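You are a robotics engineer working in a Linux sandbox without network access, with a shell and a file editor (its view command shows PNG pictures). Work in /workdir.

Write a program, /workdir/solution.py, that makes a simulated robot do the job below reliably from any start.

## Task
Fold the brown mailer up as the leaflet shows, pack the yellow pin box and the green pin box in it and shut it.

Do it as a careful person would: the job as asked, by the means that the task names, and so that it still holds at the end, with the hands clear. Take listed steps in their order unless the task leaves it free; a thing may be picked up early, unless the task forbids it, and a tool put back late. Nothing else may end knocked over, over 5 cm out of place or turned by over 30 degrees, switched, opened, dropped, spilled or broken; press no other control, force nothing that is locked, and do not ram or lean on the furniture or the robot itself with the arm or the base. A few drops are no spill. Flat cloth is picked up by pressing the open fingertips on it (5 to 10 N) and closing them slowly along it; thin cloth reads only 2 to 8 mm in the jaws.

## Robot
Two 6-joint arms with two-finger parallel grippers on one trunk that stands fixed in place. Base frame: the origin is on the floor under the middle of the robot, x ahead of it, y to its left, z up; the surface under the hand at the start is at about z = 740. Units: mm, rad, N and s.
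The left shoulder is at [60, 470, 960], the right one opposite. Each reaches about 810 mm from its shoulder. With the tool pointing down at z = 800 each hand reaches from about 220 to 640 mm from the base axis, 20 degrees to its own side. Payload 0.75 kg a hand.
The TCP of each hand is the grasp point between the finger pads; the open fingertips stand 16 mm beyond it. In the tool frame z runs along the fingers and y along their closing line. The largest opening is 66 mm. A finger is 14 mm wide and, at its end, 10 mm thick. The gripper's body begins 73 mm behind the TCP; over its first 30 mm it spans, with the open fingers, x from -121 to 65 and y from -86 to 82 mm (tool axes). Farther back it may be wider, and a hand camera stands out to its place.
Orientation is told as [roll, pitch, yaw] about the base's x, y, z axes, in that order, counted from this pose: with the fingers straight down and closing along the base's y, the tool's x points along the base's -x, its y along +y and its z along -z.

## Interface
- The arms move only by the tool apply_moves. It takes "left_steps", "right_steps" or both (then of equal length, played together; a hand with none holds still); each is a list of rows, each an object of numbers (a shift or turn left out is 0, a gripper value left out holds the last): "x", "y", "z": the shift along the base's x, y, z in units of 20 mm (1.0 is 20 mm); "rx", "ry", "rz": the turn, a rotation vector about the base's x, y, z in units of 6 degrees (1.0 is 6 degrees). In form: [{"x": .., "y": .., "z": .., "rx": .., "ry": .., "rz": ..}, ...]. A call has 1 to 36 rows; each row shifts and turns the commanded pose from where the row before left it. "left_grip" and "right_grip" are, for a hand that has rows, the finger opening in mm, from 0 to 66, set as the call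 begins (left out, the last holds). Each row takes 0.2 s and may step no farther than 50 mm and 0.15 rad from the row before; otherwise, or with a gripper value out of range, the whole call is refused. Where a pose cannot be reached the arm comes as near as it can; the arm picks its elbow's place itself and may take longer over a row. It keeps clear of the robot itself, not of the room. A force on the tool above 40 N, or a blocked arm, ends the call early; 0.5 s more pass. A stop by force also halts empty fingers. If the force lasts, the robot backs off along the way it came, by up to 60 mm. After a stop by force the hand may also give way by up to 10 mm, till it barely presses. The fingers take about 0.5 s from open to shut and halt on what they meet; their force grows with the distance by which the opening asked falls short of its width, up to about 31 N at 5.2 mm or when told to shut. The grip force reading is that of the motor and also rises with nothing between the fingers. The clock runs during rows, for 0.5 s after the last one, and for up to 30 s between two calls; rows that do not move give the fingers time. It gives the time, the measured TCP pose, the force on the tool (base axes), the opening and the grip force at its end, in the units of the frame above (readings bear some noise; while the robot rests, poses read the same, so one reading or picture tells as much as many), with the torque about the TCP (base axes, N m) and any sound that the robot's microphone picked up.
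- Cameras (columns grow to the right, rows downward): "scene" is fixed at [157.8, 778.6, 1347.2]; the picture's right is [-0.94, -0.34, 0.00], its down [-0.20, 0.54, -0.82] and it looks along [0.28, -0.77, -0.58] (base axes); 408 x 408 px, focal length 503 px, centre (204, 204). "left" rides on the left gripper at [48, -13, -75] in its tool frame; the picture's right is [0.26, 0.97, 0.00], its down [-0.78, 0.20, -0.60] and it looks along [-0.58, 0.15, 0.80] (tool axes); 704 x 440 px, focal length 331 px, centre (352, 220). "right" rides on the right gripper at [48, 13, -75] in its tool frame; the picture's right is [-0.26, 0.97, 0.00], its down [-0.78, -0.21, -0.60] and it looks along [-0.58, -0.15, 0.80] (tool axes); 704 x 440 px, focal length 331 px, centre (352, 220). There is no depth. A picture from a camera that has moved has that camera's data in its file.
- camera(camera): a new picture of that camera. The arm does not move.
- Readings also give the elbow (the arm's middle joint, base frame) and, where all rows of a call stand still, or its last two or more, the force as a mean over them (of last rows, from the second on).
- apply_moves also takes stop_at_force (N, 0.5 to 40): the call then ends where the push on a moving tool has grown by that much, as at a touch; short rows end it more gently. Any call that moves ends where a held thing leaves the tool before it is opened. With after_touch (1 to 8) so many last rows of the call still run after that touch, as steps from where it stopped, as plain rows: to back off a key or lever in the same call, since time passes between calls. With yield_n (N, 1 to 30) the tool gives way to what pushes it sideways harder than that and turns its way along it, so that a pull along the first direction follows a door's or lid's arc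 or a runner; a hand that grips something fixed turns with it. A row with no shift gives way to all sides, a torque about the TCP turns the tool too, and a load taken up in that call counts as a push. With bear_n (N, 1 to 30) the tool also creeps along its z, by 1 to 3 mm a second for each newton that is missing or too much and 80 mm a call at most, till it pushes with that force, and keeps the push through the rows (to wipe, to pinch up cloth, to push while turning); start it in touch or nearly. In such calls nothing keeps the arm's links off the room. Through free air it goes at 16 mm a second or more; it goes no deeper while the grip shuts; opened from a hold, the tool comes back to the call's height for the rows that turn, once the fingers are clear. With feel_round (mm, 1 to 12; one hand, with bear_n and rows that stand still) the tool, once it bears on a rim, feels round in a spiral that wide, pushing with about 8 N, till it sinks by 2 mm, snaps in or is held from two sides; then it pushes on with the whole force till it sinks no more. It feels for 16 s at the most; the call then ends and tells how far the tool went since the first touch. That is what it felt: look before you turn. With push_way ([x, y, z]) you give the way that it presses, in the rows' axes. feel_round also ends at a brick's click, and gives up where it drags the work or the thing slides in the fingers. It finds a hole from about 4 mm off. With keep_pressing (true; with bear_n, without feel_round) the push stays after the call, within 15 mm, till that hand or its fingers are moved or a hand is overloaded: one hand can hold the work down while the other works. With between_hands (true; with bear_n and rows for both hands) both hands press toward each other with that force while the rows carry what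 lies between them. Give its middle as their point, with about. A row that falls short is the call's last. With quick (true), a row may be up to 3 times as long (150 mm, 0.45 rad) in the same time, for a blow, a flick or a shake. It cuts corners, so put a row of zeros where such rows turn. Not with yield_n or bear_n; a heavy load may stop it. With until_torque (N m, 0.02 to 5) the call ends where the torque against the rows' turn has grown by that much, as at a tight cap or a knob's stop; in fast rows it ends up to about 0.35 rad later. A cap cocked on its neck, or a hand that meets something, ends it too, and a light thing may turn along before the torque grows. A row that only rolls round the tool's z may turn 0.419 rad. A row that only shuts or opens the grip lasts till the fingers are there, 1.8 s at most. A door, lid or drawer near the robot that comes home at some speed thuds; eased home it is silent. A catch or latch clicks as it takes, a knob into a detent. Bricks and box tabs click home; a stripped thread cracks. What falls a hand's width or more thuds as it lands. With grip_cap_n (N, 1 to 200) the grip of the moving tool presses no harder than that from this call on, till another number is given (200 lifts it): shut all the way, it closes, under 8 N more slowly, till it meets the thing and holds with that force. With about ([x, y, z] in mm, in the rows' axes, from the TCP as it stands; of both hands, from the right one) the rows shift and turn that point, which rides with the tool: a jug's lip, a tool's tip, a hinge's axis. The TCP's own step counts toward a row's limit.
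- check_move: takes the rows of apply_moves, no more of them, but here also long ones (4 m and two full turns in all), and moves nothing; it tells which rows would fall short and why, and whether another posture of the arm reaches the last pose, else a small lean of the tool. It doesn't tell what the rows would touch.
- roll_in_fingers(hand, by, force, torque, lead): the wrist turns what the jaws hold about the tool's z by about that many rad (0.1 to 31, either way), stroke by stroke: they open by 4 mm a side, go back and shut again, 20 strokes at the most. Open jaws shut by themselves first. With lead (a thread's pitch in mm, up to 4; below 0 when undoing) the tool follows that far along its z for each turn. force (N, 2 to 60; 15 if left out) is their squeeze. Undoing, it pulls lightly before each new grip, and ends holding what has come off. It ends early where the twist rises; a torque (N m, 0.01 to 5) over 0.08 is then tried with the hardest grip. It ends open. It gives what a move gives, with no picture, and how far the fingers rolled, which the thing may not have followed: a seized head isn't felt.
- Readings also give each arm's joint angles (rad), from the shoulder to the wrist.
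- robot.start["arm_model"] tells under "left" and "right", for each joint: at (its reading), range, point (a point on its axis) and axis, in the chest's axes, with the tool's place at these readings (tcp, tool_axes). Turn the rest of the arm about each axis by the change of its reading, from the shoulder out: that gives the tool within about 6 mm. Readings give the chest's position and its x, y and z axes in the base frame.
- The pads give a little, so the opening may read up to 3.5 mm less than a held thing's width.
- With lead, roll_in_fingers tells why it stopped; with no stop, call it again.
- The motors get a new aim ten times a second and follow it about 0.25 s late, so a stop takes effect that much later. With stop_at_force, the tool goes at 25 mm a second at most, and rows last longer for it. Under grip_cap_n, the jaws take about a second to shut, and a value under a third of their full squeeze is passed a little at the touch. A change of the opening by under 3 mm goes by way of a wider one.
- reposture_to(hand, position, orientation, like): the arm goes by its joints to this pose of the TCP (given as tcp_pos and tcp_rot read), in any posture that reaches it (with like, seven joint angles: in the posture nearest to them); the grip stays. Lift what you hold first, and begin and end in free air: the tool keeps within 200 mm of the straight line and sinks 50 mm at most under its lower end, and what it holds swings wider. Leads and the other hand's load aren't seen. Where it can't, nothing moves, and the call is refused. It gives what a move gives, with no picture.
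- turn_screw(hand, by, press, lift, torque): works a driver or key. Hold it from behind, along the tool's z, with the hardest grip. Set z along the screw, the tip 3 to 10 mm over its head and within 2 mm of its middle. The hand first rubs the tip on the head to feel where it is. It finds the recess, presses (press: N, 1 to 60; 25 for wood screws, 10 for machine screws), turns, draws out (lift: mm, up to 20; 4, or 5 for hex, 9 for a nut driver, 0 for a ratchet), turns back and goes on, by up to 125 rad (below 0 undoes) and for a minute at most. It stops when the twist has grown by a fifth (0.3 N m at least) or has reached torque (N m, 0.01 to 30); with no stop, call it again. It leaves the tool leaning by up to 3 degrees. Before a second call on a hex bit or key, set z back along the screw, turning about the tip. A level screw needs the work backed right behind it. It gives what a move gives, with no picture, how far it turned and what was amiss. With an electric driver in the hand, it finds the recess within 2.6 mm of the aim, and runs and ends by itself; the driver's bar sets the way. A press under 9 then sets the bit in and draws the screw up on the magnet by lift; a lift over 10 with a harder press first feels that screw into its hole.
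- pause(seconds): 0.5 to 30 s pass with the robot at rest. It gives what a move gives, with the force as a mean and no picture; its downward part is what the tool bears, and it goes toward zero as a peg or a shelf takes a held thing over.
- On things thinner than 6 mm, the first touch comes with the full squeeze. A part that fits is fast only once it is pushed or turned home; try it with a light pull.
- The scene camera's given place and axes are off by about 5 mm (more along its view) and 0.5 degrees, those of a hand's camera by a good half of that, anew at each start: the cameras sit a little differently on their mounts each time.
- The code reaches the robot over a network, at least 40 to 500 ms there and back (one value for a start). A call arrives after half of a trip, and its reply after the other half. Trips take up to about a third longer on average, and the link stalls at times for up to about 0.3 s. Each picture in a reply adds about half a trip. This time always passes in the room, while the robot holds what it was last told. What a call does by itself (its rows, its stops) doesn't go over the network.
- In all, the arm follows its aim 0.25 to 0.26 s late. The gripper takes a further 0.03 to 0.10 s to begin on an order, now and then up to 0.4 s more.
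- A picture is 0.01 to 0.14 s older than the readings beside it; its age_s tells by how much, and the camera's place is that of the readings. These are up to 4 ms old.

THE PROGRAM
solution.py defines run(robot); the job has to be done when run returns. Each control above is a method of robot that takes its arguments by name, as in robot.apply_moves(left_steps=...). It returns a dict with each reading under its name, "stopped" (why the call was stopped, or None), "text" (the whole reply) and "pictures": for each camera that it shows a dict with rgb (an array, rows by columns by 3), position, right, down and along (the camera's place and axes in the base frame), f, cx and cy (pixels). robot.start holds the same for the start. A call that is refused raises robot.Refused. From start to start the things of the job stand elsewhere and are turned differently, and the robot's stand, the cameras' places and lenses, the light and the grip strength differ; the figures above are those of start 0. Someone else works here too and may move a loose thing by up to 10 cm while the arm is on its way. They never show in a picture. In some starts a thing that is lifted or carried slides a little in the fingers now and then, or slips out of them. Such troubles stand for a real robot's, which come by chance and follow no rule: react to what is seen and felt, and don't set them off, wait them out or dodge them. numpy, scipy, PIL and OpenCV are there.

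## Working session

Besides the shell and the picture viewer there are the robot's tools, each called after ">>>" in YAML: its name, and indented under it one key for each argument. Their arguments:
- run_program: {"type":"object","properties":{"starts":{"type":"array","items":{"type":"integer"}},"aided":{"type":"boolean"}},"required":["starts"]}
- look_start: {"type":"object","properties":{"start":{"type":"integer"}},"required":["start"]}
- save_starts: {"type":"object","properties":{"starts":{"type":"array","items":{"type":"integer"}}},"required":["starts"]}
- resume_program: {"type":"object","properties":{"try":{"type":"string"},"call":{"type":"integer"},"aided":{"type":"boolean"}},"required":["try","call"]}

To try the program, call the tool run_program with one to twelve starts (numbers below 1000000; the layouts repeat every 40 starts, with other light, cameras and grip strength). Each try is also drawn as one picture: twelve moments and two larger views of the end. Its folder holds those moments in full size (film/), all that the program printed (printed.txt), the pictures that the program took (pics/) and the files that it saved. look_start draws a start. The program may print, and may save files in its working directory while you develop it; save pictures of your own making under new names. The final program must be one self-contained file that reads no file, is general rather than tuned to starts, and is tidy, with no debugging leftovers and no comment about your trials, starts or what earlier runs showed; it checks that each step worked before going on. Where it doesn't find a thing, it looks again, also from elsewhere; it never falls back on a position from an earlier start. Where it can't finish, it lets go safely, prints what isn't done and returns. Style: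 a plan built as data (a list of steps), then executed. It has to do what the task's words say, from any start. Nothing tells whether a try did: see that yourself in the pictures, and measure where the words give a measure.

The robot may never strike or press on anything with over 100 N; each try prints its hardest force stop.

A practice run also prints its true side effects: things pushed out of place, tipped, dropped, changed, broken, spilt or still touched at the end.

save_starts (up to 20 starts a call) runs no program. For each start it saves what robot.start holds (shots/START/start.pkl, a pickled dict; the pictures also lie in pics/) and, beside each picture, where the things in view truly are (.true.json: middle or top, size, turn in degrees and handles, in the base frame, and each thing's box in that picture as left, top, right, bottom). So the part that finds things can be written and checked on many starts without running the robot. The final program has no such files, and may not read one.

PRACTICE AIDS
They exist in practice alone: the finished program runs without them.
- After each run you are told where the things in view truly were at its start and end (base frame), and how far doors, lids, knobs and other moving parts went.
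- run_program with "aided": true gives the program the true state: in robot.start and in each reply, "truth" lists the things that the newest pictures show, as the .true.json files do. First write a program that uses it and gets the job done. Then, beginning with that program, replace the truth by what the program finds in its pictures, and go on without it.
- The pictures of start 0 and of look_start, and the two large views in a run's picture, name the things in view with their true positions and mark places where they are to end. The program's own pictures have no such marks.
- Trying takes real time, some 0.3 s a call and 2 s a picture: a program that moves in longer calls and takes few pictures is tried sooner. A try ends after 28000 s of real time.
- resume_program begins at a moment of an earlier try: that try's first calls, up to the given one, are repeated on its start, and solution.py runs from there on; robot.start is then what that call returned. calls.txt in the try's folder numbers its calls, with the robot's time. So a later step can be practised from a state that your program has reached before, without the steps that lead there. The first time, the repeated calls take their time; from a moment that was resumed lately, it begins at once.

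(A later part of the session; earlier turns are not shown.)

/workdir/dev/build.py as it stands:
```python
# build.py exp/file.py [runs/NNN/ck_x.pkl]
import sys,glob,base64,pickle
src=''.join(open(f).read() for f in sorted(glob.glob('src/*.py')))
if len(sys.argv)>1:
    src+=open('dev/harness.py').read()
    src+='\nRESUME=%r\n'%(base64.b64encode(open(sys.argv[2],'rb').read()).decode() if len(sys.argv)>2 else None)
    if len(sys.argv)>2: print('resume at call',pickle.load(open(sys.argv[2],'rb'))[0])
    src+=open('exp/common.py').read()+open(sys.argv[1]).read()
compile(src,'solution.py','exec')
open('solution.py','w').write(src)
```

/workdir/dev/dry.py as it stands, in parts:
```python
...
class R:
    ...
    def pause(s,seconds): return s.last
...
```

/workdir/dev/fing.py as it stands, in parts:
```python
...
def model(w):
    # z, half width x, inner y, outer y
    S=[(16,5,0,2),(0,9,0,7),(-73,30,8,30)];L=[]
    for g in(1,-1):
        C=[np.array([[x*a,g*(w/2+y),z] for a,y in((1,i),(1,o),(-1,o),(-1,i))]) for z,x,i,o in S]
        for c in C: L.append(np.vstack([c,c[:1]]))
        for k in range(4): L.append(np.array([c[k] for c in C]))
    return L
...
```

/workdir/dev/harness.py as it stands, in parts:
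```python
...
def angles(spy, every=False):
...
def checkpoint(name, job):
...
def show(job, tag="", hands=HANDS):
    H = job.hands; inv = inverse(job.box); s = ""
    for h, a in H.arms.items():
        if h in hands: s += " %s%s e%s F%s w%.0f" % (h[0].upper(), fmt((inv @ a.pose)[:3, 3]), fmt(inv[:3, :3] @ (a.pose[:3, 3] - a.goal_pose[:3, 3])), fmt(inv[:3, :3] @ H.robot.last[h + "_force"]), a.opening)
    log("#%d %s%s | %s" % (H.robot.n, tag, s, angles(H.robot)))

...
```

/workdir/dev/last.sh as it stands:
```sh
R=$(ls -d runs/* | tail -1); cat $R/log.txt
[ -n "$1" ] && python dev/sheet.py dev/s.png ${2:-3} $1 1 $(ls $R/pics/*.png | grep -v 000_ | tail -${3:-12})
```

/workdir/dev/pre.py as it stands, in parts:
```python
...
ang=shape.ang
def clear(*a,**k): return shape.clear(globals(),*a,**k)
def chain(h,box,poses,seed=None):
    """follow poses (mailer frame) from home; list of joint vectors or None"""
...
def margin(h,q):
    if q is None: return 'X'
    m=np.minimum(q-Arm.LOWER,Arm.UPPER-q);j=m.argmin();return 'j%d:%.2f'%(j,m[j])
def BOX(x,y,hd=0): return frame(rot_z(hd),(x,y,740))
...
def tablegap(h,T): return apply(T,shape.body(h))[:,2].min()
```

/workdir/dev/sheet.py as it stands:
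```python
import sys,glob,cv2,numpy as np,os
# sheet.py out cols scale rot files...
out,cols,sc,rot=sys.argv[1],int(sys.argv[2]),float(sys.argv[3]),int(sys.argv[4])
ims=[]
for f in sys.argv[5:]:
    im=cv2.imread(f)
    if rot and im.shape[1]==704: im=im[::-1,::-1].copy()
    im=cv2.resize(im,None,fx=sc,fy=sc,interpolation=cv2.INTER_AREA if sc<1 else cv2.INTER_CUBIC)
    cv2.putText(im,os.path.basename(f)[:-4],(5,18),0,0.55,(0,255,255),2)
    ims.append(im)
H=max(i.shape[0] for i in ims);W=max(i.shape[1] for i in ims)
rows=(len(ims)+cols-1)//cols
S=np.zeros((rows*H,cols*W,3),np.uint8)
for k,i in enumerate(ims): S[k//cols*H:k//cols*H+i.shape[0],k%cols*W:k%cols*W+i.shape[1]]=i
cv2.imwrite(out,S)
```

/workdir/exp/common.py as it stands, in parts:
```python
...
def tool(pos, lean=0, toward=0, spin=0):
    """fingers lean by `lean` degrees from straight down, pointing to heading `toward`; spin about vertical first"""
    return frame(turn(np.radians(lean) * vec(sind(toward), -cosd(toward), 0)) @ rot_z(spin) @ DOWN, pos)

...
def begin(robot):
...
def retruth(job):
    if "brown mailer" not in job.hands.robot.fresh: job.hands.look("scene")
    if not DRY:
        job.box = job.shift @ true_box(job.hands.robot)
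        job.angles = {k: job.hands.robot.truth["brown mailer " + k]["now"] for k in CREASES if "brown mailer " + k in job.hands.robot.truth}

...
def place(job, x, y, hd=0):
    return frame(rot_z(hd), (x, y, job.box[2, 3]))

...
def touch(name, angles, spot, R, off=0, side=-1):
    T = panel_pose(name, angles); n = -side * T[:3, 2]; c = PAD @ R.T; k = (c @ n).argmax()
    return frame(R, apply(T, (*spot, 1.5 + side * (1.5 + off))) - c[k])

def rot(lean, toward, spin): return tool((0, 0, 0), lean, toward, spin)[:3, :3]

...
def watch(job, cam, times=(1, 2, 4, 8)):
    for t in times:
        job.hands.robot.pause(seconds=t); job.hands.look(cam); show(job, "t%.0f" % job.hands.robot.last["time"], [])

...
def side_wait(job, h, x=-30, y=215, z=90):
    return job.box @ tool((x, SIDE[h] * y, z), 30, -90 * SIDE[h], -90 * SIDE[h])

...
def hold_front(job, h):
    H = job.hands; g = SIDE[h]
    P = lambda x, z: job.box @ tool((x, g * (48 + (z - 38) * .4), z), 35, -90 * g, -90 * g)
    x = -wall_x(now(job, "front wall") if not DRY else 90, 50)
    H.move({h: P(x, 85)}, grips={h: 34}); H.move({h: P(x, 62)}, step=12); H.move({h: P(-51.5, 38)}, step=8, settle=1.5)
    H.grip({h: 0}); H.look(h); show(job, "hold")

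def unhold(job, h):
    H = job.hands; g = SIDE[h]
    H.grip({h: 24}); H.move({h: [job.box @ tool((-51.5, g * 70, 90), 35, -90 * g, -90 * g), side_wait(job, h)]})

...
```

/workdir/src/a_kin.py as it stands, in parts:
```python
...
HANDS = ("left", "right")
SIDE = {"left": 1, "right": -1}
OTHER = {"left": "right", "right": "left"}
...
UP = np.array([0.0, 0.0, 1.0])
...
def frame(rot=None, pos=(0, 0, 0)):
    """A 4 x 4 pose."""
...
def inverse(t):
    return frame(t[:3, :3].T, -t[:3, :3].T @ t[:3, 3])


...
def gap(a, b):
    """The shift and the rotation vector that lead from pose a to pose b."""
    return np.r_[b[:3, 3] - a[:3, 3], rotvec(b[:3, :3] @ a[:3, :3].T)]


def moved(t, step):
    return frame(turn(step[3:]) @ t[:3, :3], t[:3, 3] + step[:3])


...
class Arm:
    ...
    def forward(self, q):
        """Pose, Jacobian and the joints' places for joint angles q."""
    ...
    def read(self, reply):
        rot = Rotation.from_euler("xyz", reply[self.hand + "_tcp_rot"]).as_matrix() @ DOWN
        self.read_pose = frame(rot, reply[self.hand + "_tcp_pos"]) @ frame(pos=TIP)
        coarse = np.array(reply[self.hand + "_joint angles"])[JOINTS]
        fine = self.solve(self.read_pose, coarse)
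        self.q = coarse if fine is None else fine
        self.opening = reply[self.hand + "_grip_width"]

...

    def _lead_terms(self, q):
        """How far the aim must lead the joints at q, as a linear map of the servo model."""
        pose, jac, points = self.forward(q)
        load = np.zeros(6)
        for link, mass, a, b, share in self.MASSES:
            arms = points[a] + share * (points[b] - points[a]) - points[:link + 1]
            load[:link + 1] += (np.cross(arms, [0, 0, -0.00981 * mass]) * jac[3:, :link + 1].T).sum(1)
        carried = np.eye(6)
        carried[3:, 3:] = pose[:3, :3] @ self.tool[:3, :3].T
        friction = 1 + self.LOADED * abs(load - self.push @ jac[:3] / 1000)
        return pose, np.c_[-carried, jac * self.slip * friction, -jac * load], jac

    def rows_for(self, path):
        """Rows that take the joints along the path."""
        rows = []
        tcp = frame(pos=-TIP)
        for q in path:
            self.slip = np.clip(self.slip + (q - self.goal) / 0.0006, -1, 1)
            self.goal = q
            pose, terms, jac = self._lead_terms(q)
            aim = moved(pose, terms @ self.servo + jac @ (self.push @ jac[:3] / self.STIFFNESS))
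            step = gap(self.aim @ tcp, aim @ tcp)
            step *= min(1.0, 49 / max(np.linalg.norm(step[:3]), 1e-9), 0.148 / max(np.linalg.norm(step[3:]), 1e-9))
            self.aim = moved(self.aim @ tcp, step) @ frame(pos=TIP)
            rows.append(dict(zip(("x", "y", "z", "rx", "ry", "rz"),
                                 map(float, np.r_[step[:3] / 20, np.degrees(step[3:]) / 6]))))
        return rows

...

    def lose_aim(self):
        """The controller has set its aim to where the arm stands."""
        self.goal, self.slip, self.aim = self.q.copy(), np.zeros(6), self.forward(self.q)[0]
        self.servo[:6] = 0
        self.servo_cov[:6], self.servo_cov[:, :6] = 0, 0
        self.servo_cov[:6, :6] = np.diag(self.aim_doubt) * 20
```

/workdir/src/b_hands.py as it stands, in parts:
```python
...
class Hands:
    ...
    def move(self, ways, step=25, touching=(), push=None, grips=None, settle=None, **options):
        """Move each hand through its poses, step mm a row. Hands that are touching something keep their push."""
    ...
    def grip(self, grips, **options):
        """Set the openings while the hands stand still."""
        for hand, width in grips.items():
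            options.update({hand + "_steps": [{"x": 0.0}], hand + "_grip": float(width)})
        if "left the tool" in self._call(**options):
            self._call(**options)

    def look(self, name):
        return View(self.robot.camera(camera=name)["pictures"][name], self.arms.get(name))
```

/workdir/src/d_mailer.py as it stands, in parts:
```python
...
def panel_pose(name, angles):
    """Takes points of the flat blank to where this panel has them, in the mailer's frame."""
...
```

```bash
cd /workdir && python - <<'E'
import pickle,numpy as np
np.set_printoptions(precision=1,suppress=True,linewidth=200)
for r in ('053','054'):
  S=pickle.load(open(f'runs/{r}_start38/servo.pkl','rb'))
  for h in('left','right'):
    s=[x for x in S if x['hand']==h]
    for i,x in enumerate(s):
        if x['stopped'] and h in x['stopped']:
            print(r,h,i,x['stopped'][:40],x['servo'][:3],'->',s[min(i+12,len(s)-1)]['servo'][:3],np.degrees(s[min(i+12,len(s)-1)]['servo'][3:6]), np.degrees(s[-1]['servo'][6:]).round(2).tolist())
E
python - <<'E'
s=open('/workdir/src/a_kin.py').read()
a=s.index("    def _lead_terms");b=s.index("    def rows_for")
s=s[:a]+'''    def _loads(self, q):
        """Pose, Jacobian, the arm's weight on each joint (N m) and the factor by which its friction has grown."""
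        pose, jac, points = self.forward(q)
        load = np.zeros(6)
        for link, mass, a, b, share in self.MASSES:
            arms = points[a] + share * (points[b] - points[a]) - points[:link + 1]
            load[:link + 1] += (np.cross(arms, [0, 0, -0.00981 * mass]) * jac[3:, :link + 1].T).sum(1)
        return pose, jac, load, 1 + self.LOADED * abs(load - self.push @ jac[:3] / 1000)

    def _lead_terms(self, q):
        """How far the aim must lead the joints at q, as a linear map of the servo model."""
        pose, jac, load, friction = self._loads(q)
        carried = np.eye(6)
        carried[3:, 3:] = pose[:3, :3] @ self.tool[:3, :3].T
        return pose, np.c_[-carried, jac * self.slip * friction, -jac * load], jac

'''+s[b:]
open('/workdir/src/a_kin.py','w').write(s)
E
cd /workdir && python - <<'E'
exec(open('dev/pre.py').read())
for r in ('053','054'):
  S=pickle.load(open(f'runs/{r}_start38/servo.pkl','rb'))
  for h in('left','right'):
    s=[x for x in S if x['hand']==h]
    for i,x in enumerate(s):
        if x['stopped'] and h in x['stopped']:
            a=A[h];a.push=np.zeros(3);pose,jac,load,fr=a._loads(x['q']);sag=-load*x['servo'][12:];band=fr*x['servo'][6:12]
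            print(r,h,i,'sag',np.degrees(sag),'band',np.degrees(band),'dead',(jac@(sag-np.clip(sag,-band,band)))[:3],'full',(jac@sag)[:3],'lead',gap(a.forward(x['q'])[0],x['aim'])[:3]+x['servo'][:3])
E
```

```text
053 left 5 stopped in row 1 (right hand): the held  [16.5 -8.6 45.3] -> [16.5 -8.6 45.3] [ 1.  -4.1 -1.5] [0.11, 0.41, 0.26, 0.22, 0.17, 0.14, 0.0, 0.2, 0.05, 0.62, 0.23, 0.0]
053 left 8 stopped in row 1 (right hand): the held  [16.5 -8.6 45.3] -> [16.5 -8.6 45.3] [ 1.  -4.1 -1.5] [0.11, 0.41, 0.26, 0.22, 0.17, 0.14, 0.0, 0.2, 0.05, 0.62, 0.23, 0.0]
053 left 9 stopped in row 1 (right hand): the held  [16.5 -8.6 45.3] -> [16.5 -8.6 45.3] [ 1.  -4.1 -1.5] [0.11, 0.41, 0.26, 0.22, 0.17, 0.14, 0.0, 0.2, 0.05, 0.62, 0.23, 0.0]
053 left 10 stopped in row 2 (right hand): the held  [16.5 -8.6 45.3] -> [16.5 -8.6 45.3] [ 1.  -4.1 -1.5] [0.11, 0.41, 0.26, 0.22, 0.17, 0.14, 0.0, 0.2, 0.05, 0.62, 0.23, 0.0]
053 left 11 stopped in row 2 (right hand): the held  [16.5 -8.6 45.3] -> [16.5 -8.6 45.3] [ 1.  -4.1 -1.5] [0.11, 0.41, 0.26, 0.22, 0.17, 0.14, 0.0, 0.2, 0.05, 0.62, 0.23, 0.0]
053 right 5 stopped in row 1 (right hand): the held  [-7.   2.  25.6] -> [0. 0. 0.] [0. 0. 0.] [0.18, 0.44, 0.25, 0.19, 0.26, 0.19, 0.0, 0.21, 0.08, 0.71, 0.34, 0.0]
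053 right 8 stopped in row 1 (right hand): the held  [0. 0. 0.] -> [0. 0. 0.] [0. 0. 0.] [0.18, 0.44, 0.25, 0.19, 0.26, 0.19, 0.0, 0.21, 0.08, 0.71, 0.34, 0.0]
053 right 9 stopped in row 1 (right hand): the held  [0. 0. 0.] -> [0. 0. 0.] [0. 0. 0.] [0.18, 0.44, 0.25, 0.19, 0.26, 0.19, 0.0, 0.21, 0.08, 0.71, 0.34, 0.0]
053 right 10 stopped in row 2 (right hand): the held  [0. 0. 0.] -> [0. 0. 0.] [0. 0. 0.] [0.18, 0.44, 0.25, 0.19, 0.26, 0.19, 0.0, 0.21, 0.08, 0.71, 0.34, 0.0]
053 right 11 stopped in row 2 (right hand): the held  [0. 0. 0.] -> [ 4.2  4.1 13. ] [-0.7  0.7 -0. ] [0.18, 0.44, 0.25, 0.19, 0.26, 0.19, 0.0, 0.21, 0.08, 0.71, 0.34, 0.0]
054 left 40 stopped in row 7 (left hand): the held t [16.8 -7.4 43.4] -> [ 4.9 -1.5 14.4] [1.  0.8 0.1] [0.13, 0.41, 0.26, 0.22, 0.18, 0.14, 0.0, 0.19, 0.06, 0.76, 0.32, 0.0]
053 left 5 sag [-0.   -1.47 -0.15  0.13  0.01 -0.  ] band [0.11 1.21 0.55 0.22 0.17 0.14] dead [ 0.59 -0.52  2.4 ] full [ 4.12 -3.86 14.68] lead [ 1.77 -2.22  5.99]
053 left 8 sag [-0.   -1.47 -0.15  0.13  0.01 -0.  ] band [0.11 1.21 0.55 0.22 0.17 0.14] dead [ 0.59 -0.52  2.4 ] full [ 4.12 -3.85 14.68] lead [ 1.16 -2.47  5.66]
053 left 9 sag [-0.   -1.47 -0.15  0.13  0.01 -0.  ] band [0.11 1.21 0.55 0.22 0.17 0.14] dead [ 0.59 -0.52  2.4 ] full [ 4.12 -3.85 14.68] lead [ 1.16 -2.37  5.66]
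053 left 10 sag [-0.   -1.47 -0.15  0.13  0.01 -0.  ] band [0.11 1.21 0.55 0.22 0.17 0.14] dead [ 0.59 -0.52  2.4 ] full [ 4.12 -3.85 14.68] lead [ 0.94 -2.57  5.66]
053 left 11 sag [-0.   -1.47 -0.15  0.13  0.01 -0.  ] band [0.11 1.21 0.55 0.22 0.17 0.14] dead [ 0.59 -0.52  2.4 ] full [ 4.13 -3.85 14.69] lead [ 0.84 -2.37  5.96]
053 right 5 sag [-0.   -1.73 -0.25 -0.02 -0.   -0.  ] band [0.18 1.42 0.56 0.19 0.26 0.19] dead [0.72 0.78 2.91] full [ 5.11  5.4  17.36] lead [ 1.78  4.69 14.04]
053 right 8 sag [-0.   -1.73 -0.25 -0.02 -0.   -0.  ] band [0.18 1.42 0.56 0.19 0.26 0.19] dead [0.73 0.78 2.91] full [ 5.15  5.42 17.39] lead [-2.42 -1.29 -4.75]
053 right 9 sag [-0.   -1.73 -0.25 -0.02 -0.   -0.  ] band [0.18 1.42 0.56 0.19 0.26 0.19] dead [0.73 0.78 2.91] full [ 5.15  5.43 17.39] lead [ 0.07 -0.09  0.1 ]
053 right 10 sag [-0.   -1.73 -0.25 -0.02 -0.01 -0.  ] band [0.18 1.42 0.56 0.19 0.26 0.19] dead [0.73 0.78 2.92] full [ 5.15  5.43 17.41] lead [-1.73  3.38 -4.41]
053 right 11 sag [-0.   -1.73 -0.25 -0.02 -0.01 -0.  ] band [0.18 1.42 0.56 0.19 0.26 0.19] dead [0.73 0.78 2.92] full [ 5.16  5.44 17.42] lead [-3.9   1.81 -5.83]
054 left 40 sag [-0.   -1.62 -0.19  0.    0.03 -0.  ] band [0.12 1.36 0.59 0.22 0.17 0.14] dead [ 0.64 -0.69  2.42] full [ 4.61 -4.92 15.59] lead [ 1.85 -3.85  4.68]
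```

```bash
cd /workdir && python - <<'E'
s=open('/workdir/src/a_kin.py').read()
a=s.index("    def lose_aim")
s=s[:a]+'''    def lose_aim(self):
        """The controller has set its aim so that the arm stays where it stands."""
        self.goal, self.slip = self.q.copy(), np.zeros(6)
        self.servo[:6] = 0
        pose, terms, _ = self._lead_terms(self.q)
        self.aim = moved(pose, 0.85 * terms @ self.servo)
        self.servo_cov[:6], self.servo_cov[:, :6] = 0, 0
        self.servo_cov[:6, :6] = np.diag(self.aim_doubt) * 20
'''
open('/workdir/src/a_kin.py','w').write(s)
E
cat >> exp/common.py <<'E'

def lid_pose(job, h, x, y, L=0, dz=0, B=88, lean=55):
    g = SIDE[h]
    on = panel_pose("lid", {"back wall": B, "lid": L}) @ inverse(panel_pose("lid", {"back wall": 90}))
    return job.box @ on @ tool((51.5 + x, g * y, 118 + dz), lean, -90 * g, -90 * g)

def hold_lid(job, h):
    H = job.hands; P = lambda *a: lid_pose(job, h, *a)
    H.move({h: P(0, 165, 0, 20)}, grips={h: 44}); H.move({h: [P(0, 130), P(0, 68)]}, step=15, settle=1.5)
    H.grip({h: 0}); show(job, "hold")

def wing(job, h):
    H = job.hands; w = 44
    P = lambda xa, y, dz=0: lid_pose(job, h, xa + w / 2, y, 0, dz)
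    H.move({h: [P(-22, 165, 20), P(25, 160, 10)]}, grips={h: w})
    H.move({h: [P(25, 112)]}, step=15)
    H.move({h: [P(0, 109), P(-18, 101), P(-25, 85)]}, step=8); show(job, "wing", [h])
    H.move({h: [P(-22, 65)]}, step=8); show(job, "wing", [h])
    H.grip({h: 0}); show(job, "pinch", [h])

def off_lid(job, h, L=0):
    H = job.hands
    H.grip({h: 40})
    H.move({h: [lid_pose(job, h, 0, 95, L, 15), lid_pose(job, h, 0, 165, L, 40)]}, step=15); H.look(h); show(job, "off", [h])
E
cat > exp/e16.py <<'E'
def main(robot):
    job, H = begin(robot)
    retruth(job); show(job); job.angles = {k: v for k, v in job.angles.items() if "wing" not in k and k not in ("lid", "tuck flap")}
    hold_lid(job, "left"); retruth(job);job.angles = {k: v for k, v in job.angles.items() if "wing" not in k and k not in ("lid", "tuck flap")}
    wing(job, "right"); off_lid(job, "left"); wing(job, "left"); off_lid(job, "right"); checkpoint("wings", job)
    h = "right"
    def rod(L, T, off=0):
        lean = np.interp(L + T, (45, 120, 177), (-8, 5, 16))
        return job.box @ touch("tuck flap", {"back wall": 88, "lid": L, "tuck flap": T}, (206.1 + np.interp(T, (0, 110), (36, 29)), 0), rot(lean, 0, -90), off)
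    H.move({"left": [lid_pose(job, "left", 0, 65, L) for L in (15, 30, 47)]}, step=8, touching=["left"]); show(job, "L47")
    H.move({h: [job.box @ tool((-20, -150, 200), 10, 90, 0), frame(pos=(0, 0, 40)) @ rod(47, 0)]}, grips={h: 0}); H.move({h: rod(47, 0, 6)}, step=10); show(job, "rod")
    for part in ((0, 20, 40), (60, 80), (97, 112)):
        H.move({h: [rod(47, T) for T in part]}, step=6); show(job, "T%d" % part[-1])
    for L in (58, 68):
        H.move({h: rod(L, 112), "left": lid_pose(job, "left", 0, 65, L)}, step=5, touching=HANDS); show(job, "L%d" % L)
    H.look("right")
    H.grip({"left": 20}); H.move({"left": [lid_pose(job, "left", 0, 110, 66, 30), lid_pose(job, "left", 0, 170, 50, 50)]}, step=12); H.look("left"); show(job, "out")
    H.move({h: [rod(68, 112, 15), frame(pos=(0, 0, 50)) @ rod(68, 112, 15)]}, step=10); H.look("left"); show(job, "free"); checkpoint("tucked", job)
    top = lambda L, off=0: job.box @ touch("lid", {"back wall": 88, "lid": L}, (106.3 + 82, 0), rot(0, 0, -90), off)
    H.move({h: top(66, 15)}); H.move({h: [top(L) for L in (68, 80)]}, step=5); show(job, "press")
    H.move({h: top(92)}, step=4, push={h: -5 * UP}); H.look("left"); show(job, "shut")
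    H.move({h: top(90, 40)}, step=10); H.look("left"); show(job, "up"); watch(job, "left", (2, 8, 20))
E
python dev/build.py exp/e16.py runs/054_start38/ck_sides.pkl && python dev/dry.py 38
```

```text
resume at call 255
TROUBLE the left hand cannot reach a place that it needs H.move({"left": [lid_pose(job, "left", 0, 65, L) for L in (15, 30, 47)]}, step=8
dry ok, time 30
```

```bash
cd /workdir && python - <<'E'
exec(open('dev/pre.py').read())
def lp(h,x,y,L,lean,spin=-90,s=62):
    g=SIDE[h]
    on = panel_pose("lid", {"back wall": 88, "lid": L}) @ inverse(panel_pose("lid", {"back wall": 90}))
    return on @ tool((51.5 + x, g * y, 56+s), lean, -90 * g, spin * g)
for box in (BOX(447,1,5),BOX(410,0,0),BOX(370,0,0)):
  for h in HANDS:
    for spin in (-90,90):
      for lean in (35,55,70):
        P=[lp(h,0,65,L,lean,spin) for L in (0,25,47,58,68)]
        Q=chain(h,box,[tool((-30,SIDE[h]*215,120),30,-90*SIDE[h],SIDE[h]*spin)]+P)
        print(box[:2,3],h,spin,lean,[margin(h,q) for q in Q[1:]],[round(q[4],2) if q is not None else None for q in Q[1:]],round(tablegap(h,P[-1])))
E
```

```text
[447.   1.] left -90 35 ['j1:0.49', 'j1:0.68', 'X', 'j1:0.62', 'j1:0.53'] [np.float64(0.89), np.float64(0.29), None, np.float64(-0.57), np.float64(-0.82)] 26
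[447.   1.] left -90 55 ['j1:0.50', 'j5:0.29', 'j5:-0.72', 'j5:-1.07', 'j5:-1.30'] [np.float64(0.82), np.float64(0.54), np.float64(0.64), np.float64(0.8), np.float64(0.97)] 15
[447.   1.] left -90 70 ['j1:0.43', 'j5:0.06', 'j5:-0.58', 'j5:-0.87', 'j5:-1.11'] [np.float64(0.96), np.float64(0.88), np.float64(0.95), np.float64(1.03), np.float64(1.12)] 5
[447.   1.] left 90 35 ['j1:0.49', 'j1:0.68', 'X', 'j1:0.62', 'j1:0.53'] [np.float64(0.89), np.float64(0.29), None, np.float64(-0.57), np.float64(-0.82)] 24
[447.   1.] left 90 55 ['j1:0.50', 'j1:0.62', 'j3:0.40', 'j3:0.16', 'j3:0.04'] [np.float64(0.82), np.float64(0.54), np.float64(0.64), np.float64(0.8), np.float64(0.97)] 12
[447.   1.] left 90 70 ['j1:0.43', 'j1:0.51', 'j1:0.49', 'j1:0.45', 'j1:0.40'] [np.float64(0.96), np.float64(0.88), np.float64(0.95), np.float64(1.03), np.float64(1.12)] 2
[447.   1.] right -90 35 ['j1:0.36', 'j1:0.62', 'X', 'X', 'X'] [np.float64(1.09), np.float64(0.45), None, None, None] 26
[447.   1.] right -90 55 ['j1:0.37', 'j5:0.46', 'j5:-0.47', 'j5:-0.87', 'j5:-1.15'] [np.float64(1.02), np.float64(0.7), np.float64(0.69), np.float64(0.81), np.float64(0.96)] 15
[447.   1.] right -90 70 ['j1:0.30', 'j5:0.25', 'j5:-0.40', 'j5:-0.70', 'j5:-0.95'] [np.float64(1.11), np.float64(0.98), np.float64(1.0), np.float64(1.06), np.float64(1.13)] 5
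[447.   1.] right 90 35 ['j1:0.36', 'j1:0.62', 'X', 'X', 'X'] [np.float64(1.09), np.float64(0.45), None, None, None] 24
[447.   1.] right 90 55 ['j1:0.37', 'j1:0.54', 'j1:0.56', 'j1:0.52', 'j3:0.39'] [np.float64(1.02), np.float64(0.7), np.float64(0.69), np.float64(0.81), np.float64(0.96)] 12
[447.   1.] right 90 70 ['j1:0.30', 'j1:0.42', 'j1:0.43', 'j1:0.40', 'j1:0.36'] [np.float64(1.11), np.float64(0.99), np.float64(1.0), np.float64(1.06), np.float64(1.13)] 2
[410.   0.] left -90 35 ['j1:0.53', 'j1:0.73', 'X', 'X', 'X'] [np.float64(0.9), np.float64(0.29), None, None, None] 26
[410.   0.] left -90 55 ['j1:0.53', 'j5:0.25', 'j5:-0.71', 'j5:-1.05', 'j5:-1.28'] [np.float64(0.86), np.float64(0.59), np.float64(0.69), np.float64(0.85), np.float64(1.03)] 15
[410.   0.] left -90 70 ['j1:0.45', 'j5:0.05', 'j5:-0.59', 'j5:-0.88', 'j5:-1.12'] [np.float64(1.01), np.float64(0.93), np.float64(1.0), np.float64(1.08), np.float64(1.17)] 5
[410.   0.] left 90 35 ['j1:0.53', 'j1:0.73', 'X', 'X', 'X'] [np.float64(0.89), np.float64(0.29), None, None, None] 24
[410.   0.] left 90 55 ['j1:0.53', 'j1:0.66', 'j3:0.47', 'j3:0.24', 'j3:0.12'] [np.float64(0.86), np.float64(0.6), np.float64(0.69), np.float64(0.85), np.float64(1.03)] 12
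[410.   0.] left 90 70 ['j1:0.45', 'j1:0.53', 'j1:0.51', 'j1:0.47', 'j1:0.42'] [np.float64(1.01), np.float64(0.93), np.float64(1.0), np.float64(1.08), np.float64(1.17)] 2
[410.   0.] right -90 35 ['j1:0.53', 'j1:0.72', 'X', 'X', 'X'] [np.float64(0.9), np.float64(0.29), None, None, None] 26
[410.   0.] right -90 55 ['j1:0.53', 'j5:0.25', 'j5:-0.71', 'j5:-1.05', 'j5:-1.28'] [np.float64(0.86), np.float64(0.6), np.float64(0.69), np.float64(0.85), np.float64(1.03)] 15
[410.   0.] right -90 70 ['j1:0.45', 'j5:0.05', 'j5:-0.59', 'j5:-0.88', 'j5:-1.11'] [np.float64(1.01), np.float64(0.93), np.float64(1.0), np.float64(1.08), np.float64(1.17)] 5
[410.   0.] right 90 35 ['j1:0.53', 'j1:0.72', 'X', 'X', 'X'] [np.float64(0.9), np.float64(0.29), None, None, None] 24
[410.   0.] right 90 55 ['j1:0.53', 'j1:0.65', 'j3:0.47', 'j3:0.24', 'j3:0.12'] [np.float64(0.86), np.float64(0.6), np.float64(0.69), np.float64(0.85), np.float64(1.03)] 12
[410.   0.] right 90 70 ['j1:0.45', 'j1:0.53', 'j1:0.51', 'j1:0.47', 'j1:0.42'] [np.float64(1.01), np.float64(0.93), np.float64(1.0), np.float64(1.08), np.float64(1.17)] 2
[370.   0.] left -90 35 ['j1:0.63', 'j1:0.80', 'X', 'X', 'X'] [np.float64(0.81), np.float64(0.22), None, None, None] 26
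[370.   0.] left -90 55 ['j1:0.61', 'j5:0.11', 'j5:-0.81', 'j5:-1.12', 'j5:-1.33'] [np.float64(0.81), np.float64(0.58), np.float64(0.73), np.float64(0.91), np.float64(1.1)] 15
[370.   0.] left -90 70 ['j1:0.53', 'j5:-0.06', 'j5:-0.68', 'j5:-0.96', 'j5:-1.19'] [np.float64(0.99), np.float64(0.93), np.float64(1.03), np.float64(1.13), np.float64(1.23)] 5
[370.   0.] left 90 35 ['j1:0.63', 'j1:0.80', 'X', 'X', 'X'] [np.float64(0.81), np.float64(0.22), None, None, None] 24
[370.   0.] left 90 55 ['j1:0.61', 'j1:0.72', 'j3:0.32', 'j3:0.12', 'j3:0.01'] [np.float64(0.81), np.float64(0.58), np.float64(0.73), np.float64(0.91), np.float64(1.1)] 12
[370.   0.] left 90 70 ['j1:0.53', 'j1:0.60', 'j1:0.56', 'j1:0.51', 'j3:0.44'] [np.float64(0.99), np.float64(0.94), np.float64(1.03), np.float64(1.13), np.float64(1.23)] 2
[370.   0.] right -90 35 ['j1:0.63', 'j1:0.80', 'X', 'X', 'X'] [np.float64(0.81), np.float64(0.22), None, None, None] 26
[370.   0.] right -90 55 ['j1:0.61', 'j5:0.11', 'j5:-0.81', 'j5:-1.12', 'j5:-1.33'] [np.float64(0.81), np.float64(0.58), np.float64(0.73), np.float64(0.91), np.float64(1.1)] 15
[370.   0.] right -90 70 ['j1:0.53', 'j5:-0.06', 'j5:-0.68', 'j5:-0.96', 'j5:-1.19'] [np.float64(0.99), np.float64(0.93), np.float64(1.03), np.float64(1.13), np.float64(1.23)] 5
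[370.   0.] right 90 35 ['j1:0.63', 'j1:0.80', 'X', 'X', 'X'] [np.float64(0.81), np.float64(0.22), None, None, None] 24
[370.   0.] right 90 55 ['j1:0.61', 'j1:0.72', 'j3:0.32', 'j3:0.12', 'j3:0.01'] [np.float64(0.81), np.float64(0.58), np.float64(0.73), np.float64(0.91), np.float64(1.1)] 12
[370.   0.] right 90 70 ['j1:0.53', 'j1:0.60', 'j1:0.56', 'j1:0.51', 'j3:0.44'] [np.float64(0.99), np.float64(0.94), np.float64(1.03), np.float64(1.13), np.float64(1.23)] 2
```

```bash
cd /workdir && python - <<'E'
exec(open('dev/pre.py').read())
def rot(lean, toward, spin): return tool((0, 0, 0), lean, toward, spin)[:3, :3]
boxes=(BOX(447,1,5),BOX(410,0,0),BOX(370,0,0))
S=lambda h:tool((-30,SIDE[h]*215,120),30,-90*SIDE[h],-SIDE[h]*90)
an=ang(B=88,F=90,lo=90,lt=80,li=100,ro=90,rt=80,ri=100,lfe=90,rfe=90,lbe=90,rbe=90,lw=98,rw=98)
print('backstop')
for y in (70,45,20):
  for lean,tw in ((55,-105),(64,-105),(64,-112)):
    P=touch("back wall",an,(51.5+40,y),rot(lean,tw,tw))
    print(y,lean,tw,[margin('left',chain('left',b,[S('left'),P])[-1]) for b in boxes],clear('left',P,0,{**an,'lid':0},4))
print('prebend')
for y in (-50,-10):
 for lean,t0,t1 in ((60,112,62),(70,110,70)):
  P=[]
  for T in (0,30,60,90,120):
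    tw=np.interp(T,(0,120),(t0,t1)); a={**an,'tuck flap':T,'right lid wing':0,'left lid wing':0}
    P.append(touch("tuck flap",a,(206.1+35,y),rot(lean,tw,tw)))
    print('   ',T,P[-1][:3,3],clear('right',P[-1],0,a,4))
  print(y,lean,[[margin('right',q) for q in chain('right',b,[S('right')]+P)[1:]] for b in boxes])
print('rod')
for y in (45,0):
  for sp in (-90,0,90):
   P=[]
   for L,T in ((0,68),(25,76),(45,88),(55,105),(69,110)):
    a={**an,'tuck flap':T,'lid':L}
    P.append(touch("tuck flap",a,(206.1+31,y),rot(np.interp(L+T,(70,178),(5,18)),0,sp)))
    if y==0: print('   ',L,T,P[-1][:3,3],clear('right',P[-1],0,a,4))
   print(y,sp,[[margin('right',q) for q in chain('right',b,[tool((-30,-150,200),10,90,0)]+P)[1:]] for b in boxes])
E
```

```text
backstop
70 55 -105 ['j1:0.20', 'j1:0.23', 'j1:0.32'] {'B': 0, 'L': 2, 'lbe': 2, 'lo': 3, 'lw': 3}
70 64 -105 ['j1:0.14', 'j1:0.17', 'j1:0.26'] {'B': 0, 'lbe': 2, 'lo': 4}
70 64 -112 ['j1:0.07', 'j1:0.10', 'j1:0.20'] {'B': 0}
45 55 -105 ['j1:0.16', 'j1:0.20', 'j1:0.29'] {'B': 0, 'L': -1, 'T^': -1, 'lbe': 2, 'lo': 3, 'lw': -1}
45 64 -105 ['j1:0.11', 'j1:0.14', 'j1:0.23'] {'B': 0, 'L': -1, 'lbe': 2, 'lo': 3, 'lw': -1}
45 64 -112 ['j1:0.02', 'j1:0.06', 'j1:0.17'] {'B': 0, 'L': 1, 'lw': 3}
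20 55 -105 ['j1:0.11', 'j1:0.15', 'j1:0.26'] {'B': 0, 'L': -1, 'L^': -1, 'T^': -1, 'lbe': 3, 'lw': -1, 'lw^': -1}
20 64 -105 ['j1:0.06', 'j1:0.10', 'j1:0.20'] {'B': 0, 'L': -1, 'L^': 3, 'T^': -1, 'lbe': 3, 'lw': -1, 'lw^': 4}
20 64 -112 ['j1:-0.04', 'j1:0.01', 'j1:0.13'] {'B': 0, 'L': 1, 'T^': -1}
prebend
    0 [ 69.74 -49.69 184.87] {'T': 0}
    30 [ 50.58 -44.98 193.68] {'T': 0}
    60 [ 37.68 -47.   181.89] {'T': 0}
    90 [ 32.06 -49.17 164.79] {'T': -1}
    120 [ 18.54 -42.45 146.96] {'T': 0}
-50 60 [['X', 'j1:0.36', 'j1:0.53', 'j1:0.62', 'j1:0.67'], ['j1:0.35', 'j1:0.56', 'j1:0.68', 'j1:0.74', 'j5:0.51'], ['j1:0.48', 'j1:0.66', 'j1:0.77', 'j5:0.80', 'j5:0.31']]
    0 [ 69.36 -49.   184.35] {'T': 0}
    30 [ 50.73 -45.99 194.19] {'T': 0}
    60 [ 37.51 -47.61 182.4 ] {'T': 0}
    90 [ 31.74 -49.29 165.3 ] {'T': -1}
    120 [ 17.18 -44.5  147.48] {'T': 0}
-50 70 [['j1:0.01', 'j1:0.33', 'j1:0.47', 'j1:0.54', 'j1:0.59'], ['j1:0.34', 'j1:0.52', 'j1:0.62', 'j5:0.66', 'j5:0.39'], ['j1:0.46', 'j1:0.62', 'j1:0.70', 'j5:0.55', 'j5:0.27']]
    0 [ 69.74  -9.69 184.87] {'T': 0}
    30 [ 50.58  -4.98 193.68] {'T': 0}
    60 [ 37.68  -7.   181.89] {'T': 0}
    90 [ 32.06  -9.17 164.79] {'T': -1}
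    120 [ 18.54  -2.45 146.96] {'T': 0}
-10 60 [['X', 'j1:0.29', 'j1:0.47', 'j1:0.56', 'j1:0.61'], ['j1:0.26', 'j1:0.49', 'j1:0.62', 'j1:0.68', 'j5:0.54'], ['j1:0.41', 'j1:0.60', 'j1:0.71', 'j1:0.75', 'j5:0.29']]
    0 [ 69.36  -9.   184.35] {'T': 0}
    30 [ 50.73  -5.99 194.19] {'T': -1}
    60 [ 37.51  -7.61 182.4 ] {'T': 0}
    90 [ 31.74  -9.29 165.3 ] {'T': -1}
    120 [ 17.18  -4.5  147.48] {'T': 0}
-10 70 [['X', 'j1:0.26', 'j1:0.42', 'j1:0.49', 'j1:0.54'], ['j1:0.26', 'j1:0.46', 'j1:0.56', 'j1:0.61', 'j5:0.40'], ['j1:0.39', 'j1:0.56', 'j1:0.65', 'j5:0.59', 'j5:0.27']]
rod
45 -90 [['X', 'X', 'j1:0.13', 'j1:0.17', 'j1:0.18'], ['X', 'X', 'j1:0.21', 'j1:0.22', 'j5:0.18'], ['X', 'j1:0.22', 'j5:0.21', 'j5:0.15', 'j5:0.10']]
45 0 [['X', 'X', 'j1:0.09', 'j1:0.15', 'j1:0.16'], ['X', 'X', 'j1:0.18', 'j1:0.20', 'j1:0.19'], ['X', 'j1:0.19', 'j1:0.29', 'j1:0.29', 'j1:0.27']]
45 90 [['X', 'X', 'j1:0.23', 'j1:0.24', 'j1:0.24'], ['X', 'j1:0.15', 'j1:0.28', 'j1:0.29', 'j1:0.27'], ['X', 'j1:0.31', 'j1:0.37', 'j1:0.36', 'j1:0.34']]
    0 68 [ 38.65   7.   170.81] {'T': 0}
    25 76 [-25.83   7.   143.32] {'T': -1}
    45 88 [-48.3    7.   107.98] {'T': 0}
    55 105 [-48.43   7.    85.55] {'T': 0}
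    69 110 [-50.61   7.    61.45] {'F': 4, 'T': 0}
0 -90 [['X', 'j1:0.25', 'j1:0.36', 'j1:0.36', 'j5:0.33'], ['X', 'j1:0.36', 'j5:0.29', 'j5:0.22', 'j5:0.16'], ['j1:0.18', 'j5:0.32', 'j5:0.21', 'j5:0.14', 'j5:0.07']]
    0 68 [ 36.16   9.5  170.6 ] {'T': -1}
    25 76 [-23.35   9.5  143.7 ] {'T': -1}
    45 88 [-45.86   9.5  108.52] {'T': 0}
    55 105 [-46.03   9.5   86.24] {'T': 0}
    69 110 [-48.23   9.5   62.22] {'F': 4, 'T': 0}
0 0 [['X', 'j1:0.22', 'j1:0.35', 'j1:0.35', 'j1:0.34'], ['X', 'j1:0.34', 'j1:0.40', 'j1:0.39', 'j1:0.37'], ['j1:0.17', 'j1:0.44', 'j1:0.47', 'j1:0.46', 'j1:0.43']]
    0 68 [ 38.65  -7.   170.81] {'T': 0}
    25 76 [-25.83  -7.   143.32] {'T': -1}
    45 88 [-48.3   -7.   107.98] {'T': 0}
    55 105 [-48.43  -7.    85.55] {'T': 0}
    69 110 [-50.61  -7.    61.45] {'F': 4, 'T': 0}
0 90 [['X', 'j1:0.33', 'j1:0.41', 'j1:0.41', 'j1:0.39'], ['X', 'j1:0.42', 'j1:0.46', 'j1:0.45', 'j1:0.43'], ['j1:0.30', 'j1:0.51', 'j1:0.53', 'j1:0.51', 'j1:0.48']]
```

```bash
cd /workdir && cat >> exp/common.py <<'E'

def drag(job, h, target):
    H = job.hands; angles, job.angles = job.angles, {}
    H.move({h: target @ inverse(job.box) @ H.arms[h].goal_pose}, step=12, touching=[h]); job.box = target; job.angles = angles

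def prebend(job, h, top=118):
    H = job.hands; g = SIDE[h]
    def P(T, off=0, y=30):
        tw = -g * np.interp(T, (0, 120), (112, 62))
        return job.box @ touch("tuck flap", {"back wall": 88, "tuck flap": T}, (206.1 + 35, g * y), rot(62, tw, tw), off)
    H.move({h: [job.box @ tool((20, g * 190, 180), 55, -90 * g, -90 * g), P(0, 14, 150), P(0, 8)]}, grips={h: 0})
    for part in ((0, 25, 50), (75, 100, top)):
        H.move({h: [P(T) for T in part]}, step=8); show(job, "T%d" % part[-1], [h])
    H.move({h: [P(90), P(60, 6), P(60, 15, 170)]}, step=15); H.look(h); show(job, "bent", [h])

def shut(job, h):
    H = job.hands; o = OTHER[h]; g = SIDE[h]
    def rod(L, T, off=0):
        return job.box @ touch("tuck flap", {"back wall": 88, "lid": L, "tuck flap": T}, (206.1 + np.interp(T, (68, 110), (33, 29)), -7 * g), rot(np.interp(L + T, (70, 178), (5, 16)), 0, -90 * g), off)
    back = lambda off, y=25: job.box @ touch("back wall", {"back wall": 88}, (51.5 + 40, -g * y), rot(60, 110 * g, 110 * g), off)
    H.move({h: [job.box @ tool((-20, g * 150, 200), 15, -45 * g, -90 * g), rod(0, 66, 18)]}, grips={h: 0})
    H.move({h: [rod(0, 68), rod(12, 72), rod(25, 77)]}, step=8); show(job, "L25", [h])
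    H.move({h: [rod(35, 81), rod(45, 88)]}, step=6); H.look(o); show(job, "L45", [h])
    H.move({o: [back(20, 170), back(8)]}, grips={o: 0}); H.move({o: back(0)}, step=3); show(job, "back")
    for L, T in ((50, 98), (55, 110), (62, 111), (69, 110)):
        H.move({h: rod(L, T)}, step=4); show(job, "L%d T%d" % (L, T))
    H.look(h)
    H.move({h: [rod(69, 110, 15), frame(pos=(0, 0, 50)) @ rod(69, 110, 15)], o: [back(6), back(25, 170)]}, step=12); H.look(o); show(job, "free"); checkpoint("tucked", job)
    top = lambda L, off=0: job.box @ touch("lid", {"back wall": 88, "lid": L}, (106.3 + 82, 0), rot(0, 0, -90 * g), off)
    H.move({h: top(66, 15)}); H.move({h: [top(L) for L in (68, 80)]}, step=5); show(job, "press")
    H.move({h: top(92)}, step=4, push={h: -5 * UP}); H.look(o); show(job, "shut")
    H.move({h: top(90, 40)}, step=10); H.look(o); show(job, "up"); watch(job, o, (2, 8, 20))
E
cat > exp/e16.py <<'E'
def main(robot):
    job, H = begin(robot)
    retruth(job); show(job)
    H.move({"right": side_wait(job, "right", y=150, z=120)}); hold_front(job, "right"); retruth(job)
    drag(job, "right", place(job, 360, 0, 0)); unhold(job, "right"); H.move({"left": side_wait(job, "left")}); retruth(job); show(job); checkpoint("near", job)
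    job.angles = {k: v for k, v in job.angles.items() if "wing" not in k and k not in ("lid", "tuck flap")}
    hold_lid(job, "left"); retruth(job);job.angles = {k: v for k, v in job.angles.items() if "wing" not in k and k not in ("lid", "tuck flap")}
    prebend(job, "right")
    wing(job, "right"); off_lid(job, "left"); wing(job, "left"); H.robot.pause(seconds=6); off_lid(job, "right"); off_lid(job, "left"); retruth(job); checkpoint("wings", job)
    job.angles = {k: v for k, v in job.angles.items() if "wing" not in k and k not in ("lid", "tuck flap")}
    shut(job, "right")
E
python dev/build.py exp/e16.py runs/054_start38/ck_sides.pkl && python dev/dry.py 38
```

```text
resume at call 255
dry ok, time 88
```

>>> resume_program:
  try: "054_start38"
  call: 255
  aided: true

```text
start 38: the program ran to its end; ended at 619 s after 66 calls; force stops 0; side effects: none; picture: runs/055_start38/film.png
truly, at the start (base frame, mm): brown mailer middle [343.0, 13.0, 741.0], turned -92.0 degrees; yellow pin box middle [388.0, 283.0, 748.0], turned -130.0 degrees; brown mailer inside top [347.0, 12.0, 743.0], turned -92.0 degrees; green pin box middle [416.0, -288.0, 748.0], turned 139.0 degrees; brown mailer left outer wall middle [347.0, 133.0, 741.0], turned to -0.0 degrees (shut 90.0, open 0.0); brown mailer left wall top middle [348.0, 164.0, 741.0], turned to -0.0 degrees (shut 90.0, open 0.0); brown mailer left front ear middle [269.0, 127.0, 741.0], turned to -0.0 degrees (shut 90.0, open 0.0); brown mailer left inner wall middle [349.0, 194.0, 741.0], turned to -0.0 degrees (shut 90.0, open 0.0); brown mailer left back ear middle [424.0, 123.0, 741.0], turned to 0.0 degrees (shut 90.0, open 0.0); brown mailer front wall middle [265.0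, 15.0, 741.0], turned to 0.0 degrees (shut 90.0, open 0.0); brown mailer back wall middle [423.0, 10.0, 741.0], turned to -0.0 degrees (shut 90.0, open 0.0); brown mailer left lid wing middle [503.0, 110.0, 741.0], turned to 0.0 degrees (shut 90.0, open 0.0); brown mailer right wall top middle [339.0, -139.0, 741.0], turned to -0.0 degrees (shut 90.0, open 0.0); brown mailer right outer wall middle [340.0, -108.0, 741.0], turned to -0.0 degrees (shut 90.0, open 0.0); brown mailer right inner wall middle [338.0, -169.0, 741.0], turned to -0.0 degrees (shut 90.0, open 0.0); brown mailer right back ear middle [418.0, -102.0, 741.0], turned to 0.0 degrees (shut 90.0, open 0.0)
truly, at the end (base frame, mm): brown mailer middle [455.0, -52.0, 741.0], turned -77.0 degrees; yellow pin box middle [388.0, 283.0, 748.0], turned -130.0 degrees; brown mailer inside top [459.0, -51.0, 743.0], turned -77.0 degrees; green pin box middle [416.0, -288.0, 748.0], turned 139.0 degrees; brown mailer tuck flap middle [426.0, -59.0, 888.0], turned to 30.2 degrees (shut 90.0, open 0.0); brown mailer front wall middle [404.0, -64.0, 769.0], turned to 89.6 degrees (shut 90.0, open 0.0); brown mailer left outer wall middle [434.0, 39.0, 769.0], turned to 89.5 degrees (shut 90.0, open 0.0); brown mailer left lid wing middle [453.0, 52.0, 838.0], turned to -1.3 degrees (shut 90.0, open 0.0); brown mailer left wall top middle [435.0, 36.0, 796.0], turned to 94.8 degrees (shut 90.0, open 0.0); brown mailer lid middle [475.0, -47.0, 837.0], turned to 33.9 degrees (shut 90.0, open 0.0); brown mailer left inner wall middle [435.0, 32.0, 769.0], turned to 84.5 degrees (shut 90.0, open 0.0); brown mailer back wall middle [504.0, -41.0, 769.0], turned to 91.4 degrees (shut 90.0, open 0.0); leaflet middle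 [720.0, -97.0, 874.0], turned -90.0 degrees
truly, parts that move: brown mailer left outer wall turns from 90 (shut) to 0 (open) degrees: -0 at the start, -0 to 90.6 on the way, 89.5 at the end; brown mailer left wall top turns from 90 (shut) to 0 (open) degrees: -0 at the start, -0 to 98.8 on the way, 94.8 at the end; brown mailer left front ear turns from 90 (shut) to 0 (open) degrees: -0 at the start, -0 to 93.1 on the way, 89.7 at the end; brown mailer left inner wall turns from 90 (shut) to 0 (open) degrees: -0 at the start, -0 to 112 on the way, 84.5 at the end; brown mailer left back ear turns from 90 (shut) to 0 (open) degrees: 0 at the start, 0 to 103.2 on the way, 89.5 at the end; brown mailer front wall turns from 90 (shut) to 0 (open) degrees: 0 at the start, 0 to 91.7 on the way, 89.6 at the end; brown mailer back wall turns from 90 (shut) to 0 (open) degrees: -0 at the start, -0 to 92.7 on the way, 91.4 at the end; brown mailer left lid wing turns from 90 (shut) to 0 (open) degrees: 0 at the start, -6.8 to 13.8 on the way, -1.3 at the end
```

```bash
cd /workdir && sh dev/last.sh 0.55 3 12 | sed -E 's/\??(lfe|rfe|lbe|rbe|lo|lt|li|ro|rt|ri)=[0-9]+ //g'
```

```text
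#255  L(-38,212,80) e(-6,-1,-10) F(10,-5,-6) w26 R(-35,-216,90) e(-2,1,0) F(15,6,-7) w24 | F=90 ?B=88 rw=4 M=(446,2,741)/-85/0
#262 hold L(-38,212,80) e(-6,-1,-10) F(5,-2,-4) w26 R(-51,-48,37) e(0,0,-1) F(-9,-5,5) w3 | F=90 B=87 rw=4 M=(447,3,742)/-85/0
#266  L(-37,214,79) e(-7,-4,-11) F(12,-5,-6) w26 R(-32,-213,88) e(-1,-1,-2) F(9,7,-8) w24 | F=90 ?B=87 rw=4 M=(355,-2,741)/-89/0
== checkpoint near call 266 time 493.8
#270 hold L(56,68,118) e(0,0,1) F(14,-8,-1) w3 R(-33,-214,88) e(-2,-2,-2) F(7,5,-8) w24 | ?F=90 B=87 rw=4 M=(355,-2,742)/-89/0
#272 T50 R(47,-29,192) e(5,-2,5) F(16,8,-4) w0 | F=90 B=88 L=6 lw=4 rw=4 M=(349,4,742)/-96/0
#273 T118 R(29,-26,161) e(11,-3,12) F(8,-1,11) w0 | F=90 B=91 L=17 lw=5 rw=4 M=(356,12,743)/-108/1
#275 bent R(45,-166,194) e(-1,1,-1) F(13,6,-7) w0 | F=90 B=91 L=2 rw=3 M=(352,-1,746)/-90/4
#278 wing R(58,-88,116) e(5,-3,-2) F(-6,-9,4) w44 | ?F=90 B=91 L=2 lw=2 rw=81 M=(354,4,746)/-92/4
#279 wing R(56,-66,116) e(1,-1,-2) F(-14,-10,3) w45 | ?F=90 B=91 L=2 rw=129 M=(358,1,747)/-88/5
#280 pinch R(56,-66,116) e(1,-1,-2) F(-12,-12,4) w4 | ?F=90 B=91 L=2 rw=172 M=(357,2,748)/-89/5
#283 off L(58,164,159) e(1,-1,1) F(14,-6,-6) w40 | F=90 B=91 L=2 rw=172 M=(357,5,749)/-91/5
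#286 wing L(61,94,116) e(9,9,-2) F(-5,13,3) w44 | ?F=90 B=91 L=2 lw=5 rw=172 M=(348,-11,745)/-79/4
#287 wing L(72,84,115) e(16,19,-3) F(-15,28,8) w45 | ?F=90 B=91 L=5 lw=5 rw=172 M=(354,-19,748)/-79/7
#288 pinch L(71,82,114) e(16,17,-4) F(-9,26,6) w0 | ?F=90 ?B=91 L=11 lw=13 rw=172 M=(358,-14,754)/-86/14
#291 STOP stopped in row 4 (right hand): the held thing left the tool; the comma
#293 off R(58,-163,150) e(1,2,-8) F(14,7,-7) w40 | ?F=90 ?B=91 L=5 rw=95 M=(376,-48,741)/-80/0
#296 off L(56,166,161) e(-1,1,3) F(13,-6,-6) w40 | F=90 B=91 L=5 lw=1 rw=95 M=(368,-51,741)/-74/0
== checkpoint wings call 296 time 548.8
#298 L25 R(-25,0,154) e(2,0,11) F(14,13,5) w0 | F=90 B=91 L=26 T=5 lw=1 rw=95 M=(371,-47,741)/-73/0
#300 L45 R(-48,4,118) e(1,4,10) F(9,11,2) w0 | F=90 B=91 L=48 T=6 lw=-7 rw=95 M=(390,-38,741)/-72/0
#302 back L(87,32,42) e(23,7,7) F(17,-5,-9) w0 R(-50,4,118) e(-2,4,9) F(3,6,2) w0 | F=90 B=91 L=48 T=6 lw=-2 rw=95 M=(390,-63,741)/-82/0
#303 L50 T98 L(87,32,43) e(22,7,8) F(16,-3,-8) w0 R(-58,2,97) e(-10,2,1) F(-10,-3,15) w0 | F=90 B=91 L=54 T=12 rw=95 M=(394,-64,742)/-80/0
#304 L55 T110 L(89,33,44) e(24,8,9) F(16,-1,-7) w0 R(-54,0,84) e(-8,0,-2) F(-10,-3,9) w0 | F=90 B=91 L=52 T=34 rw=95 M=(397,-63,741)/-79/0
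#305 L62 T111 L(85,32,44) e(21,7,8) F(14,-3,-8) w0 R(-50,-1,75) e(-2,-1,-1) F(-3,0,11) w0 | F=90 B=91 L=49 T=57 lw=4 rw=95 M=(394,-65,741)/-79/0
#306 L69 T110 L(85,32,44) e(20,7,8) F(14,-2,-7) w0 R(-54,0,63) e(-3,0,-1) F(-2,-2,10) w0 | F=90 B=91 L=53 T=60 rw=95 M=(393,-65,741)/-79/0
#309 free L(91,170,37) e(1,0,2) F(10,-8,-11) w0 R(-63,1,113) e(2,1,-2) F(0,-2,-9) w0 | F=90 B=91 L=37 T=36 ?lw=-1 rw=95 M=(385,-61,749)/-76/8
== checkpoint tucked call 309 time 576.9
#311 press L(90,171,38) e(0,1,3) F(8,-6,-10) w0 R(-16,-6,77) e(1,1,2) F(3,4,8) w0 | F=90 B=91 L=57 T=33 ?lw=-1 rw=95 M=(447,-54,741)/-78/0
#313 shut L(90,171,38) e(0,1,3) F(8,-6,-8) w0 R(-20,-6,56) e(-1,1,-2) F(2,2,7) w0 | F=90 B=91 L=64 T=40 ?lw=-1 rw=95 M=(454,-52,744)/-77/2
#315 up L(90,171,38) e(0,1,4) F(6,-5,-9) w0 R(-15,-8,102) e(2,-1,1) F(-1,-1,-9) w0 | F=90 B=91 L=45 T=34 ?lw=-1 rw=95 M=(454,-52,748)/-77/7
#317 t588 | F=90 B=91 L=44 T=33 ?lw=-1 rw=95 M=(454,-52,748)/-77/7
#319 t597 | F=90 B=91 L=42 T=33 ?lw=-1 rw=95 M=(454,-52,748)/-77/7
#321 t618 | F=90 B=91 L=34 T=30 ?lw=-1 rw=95 M=(455,-52,741)/-77/0
```

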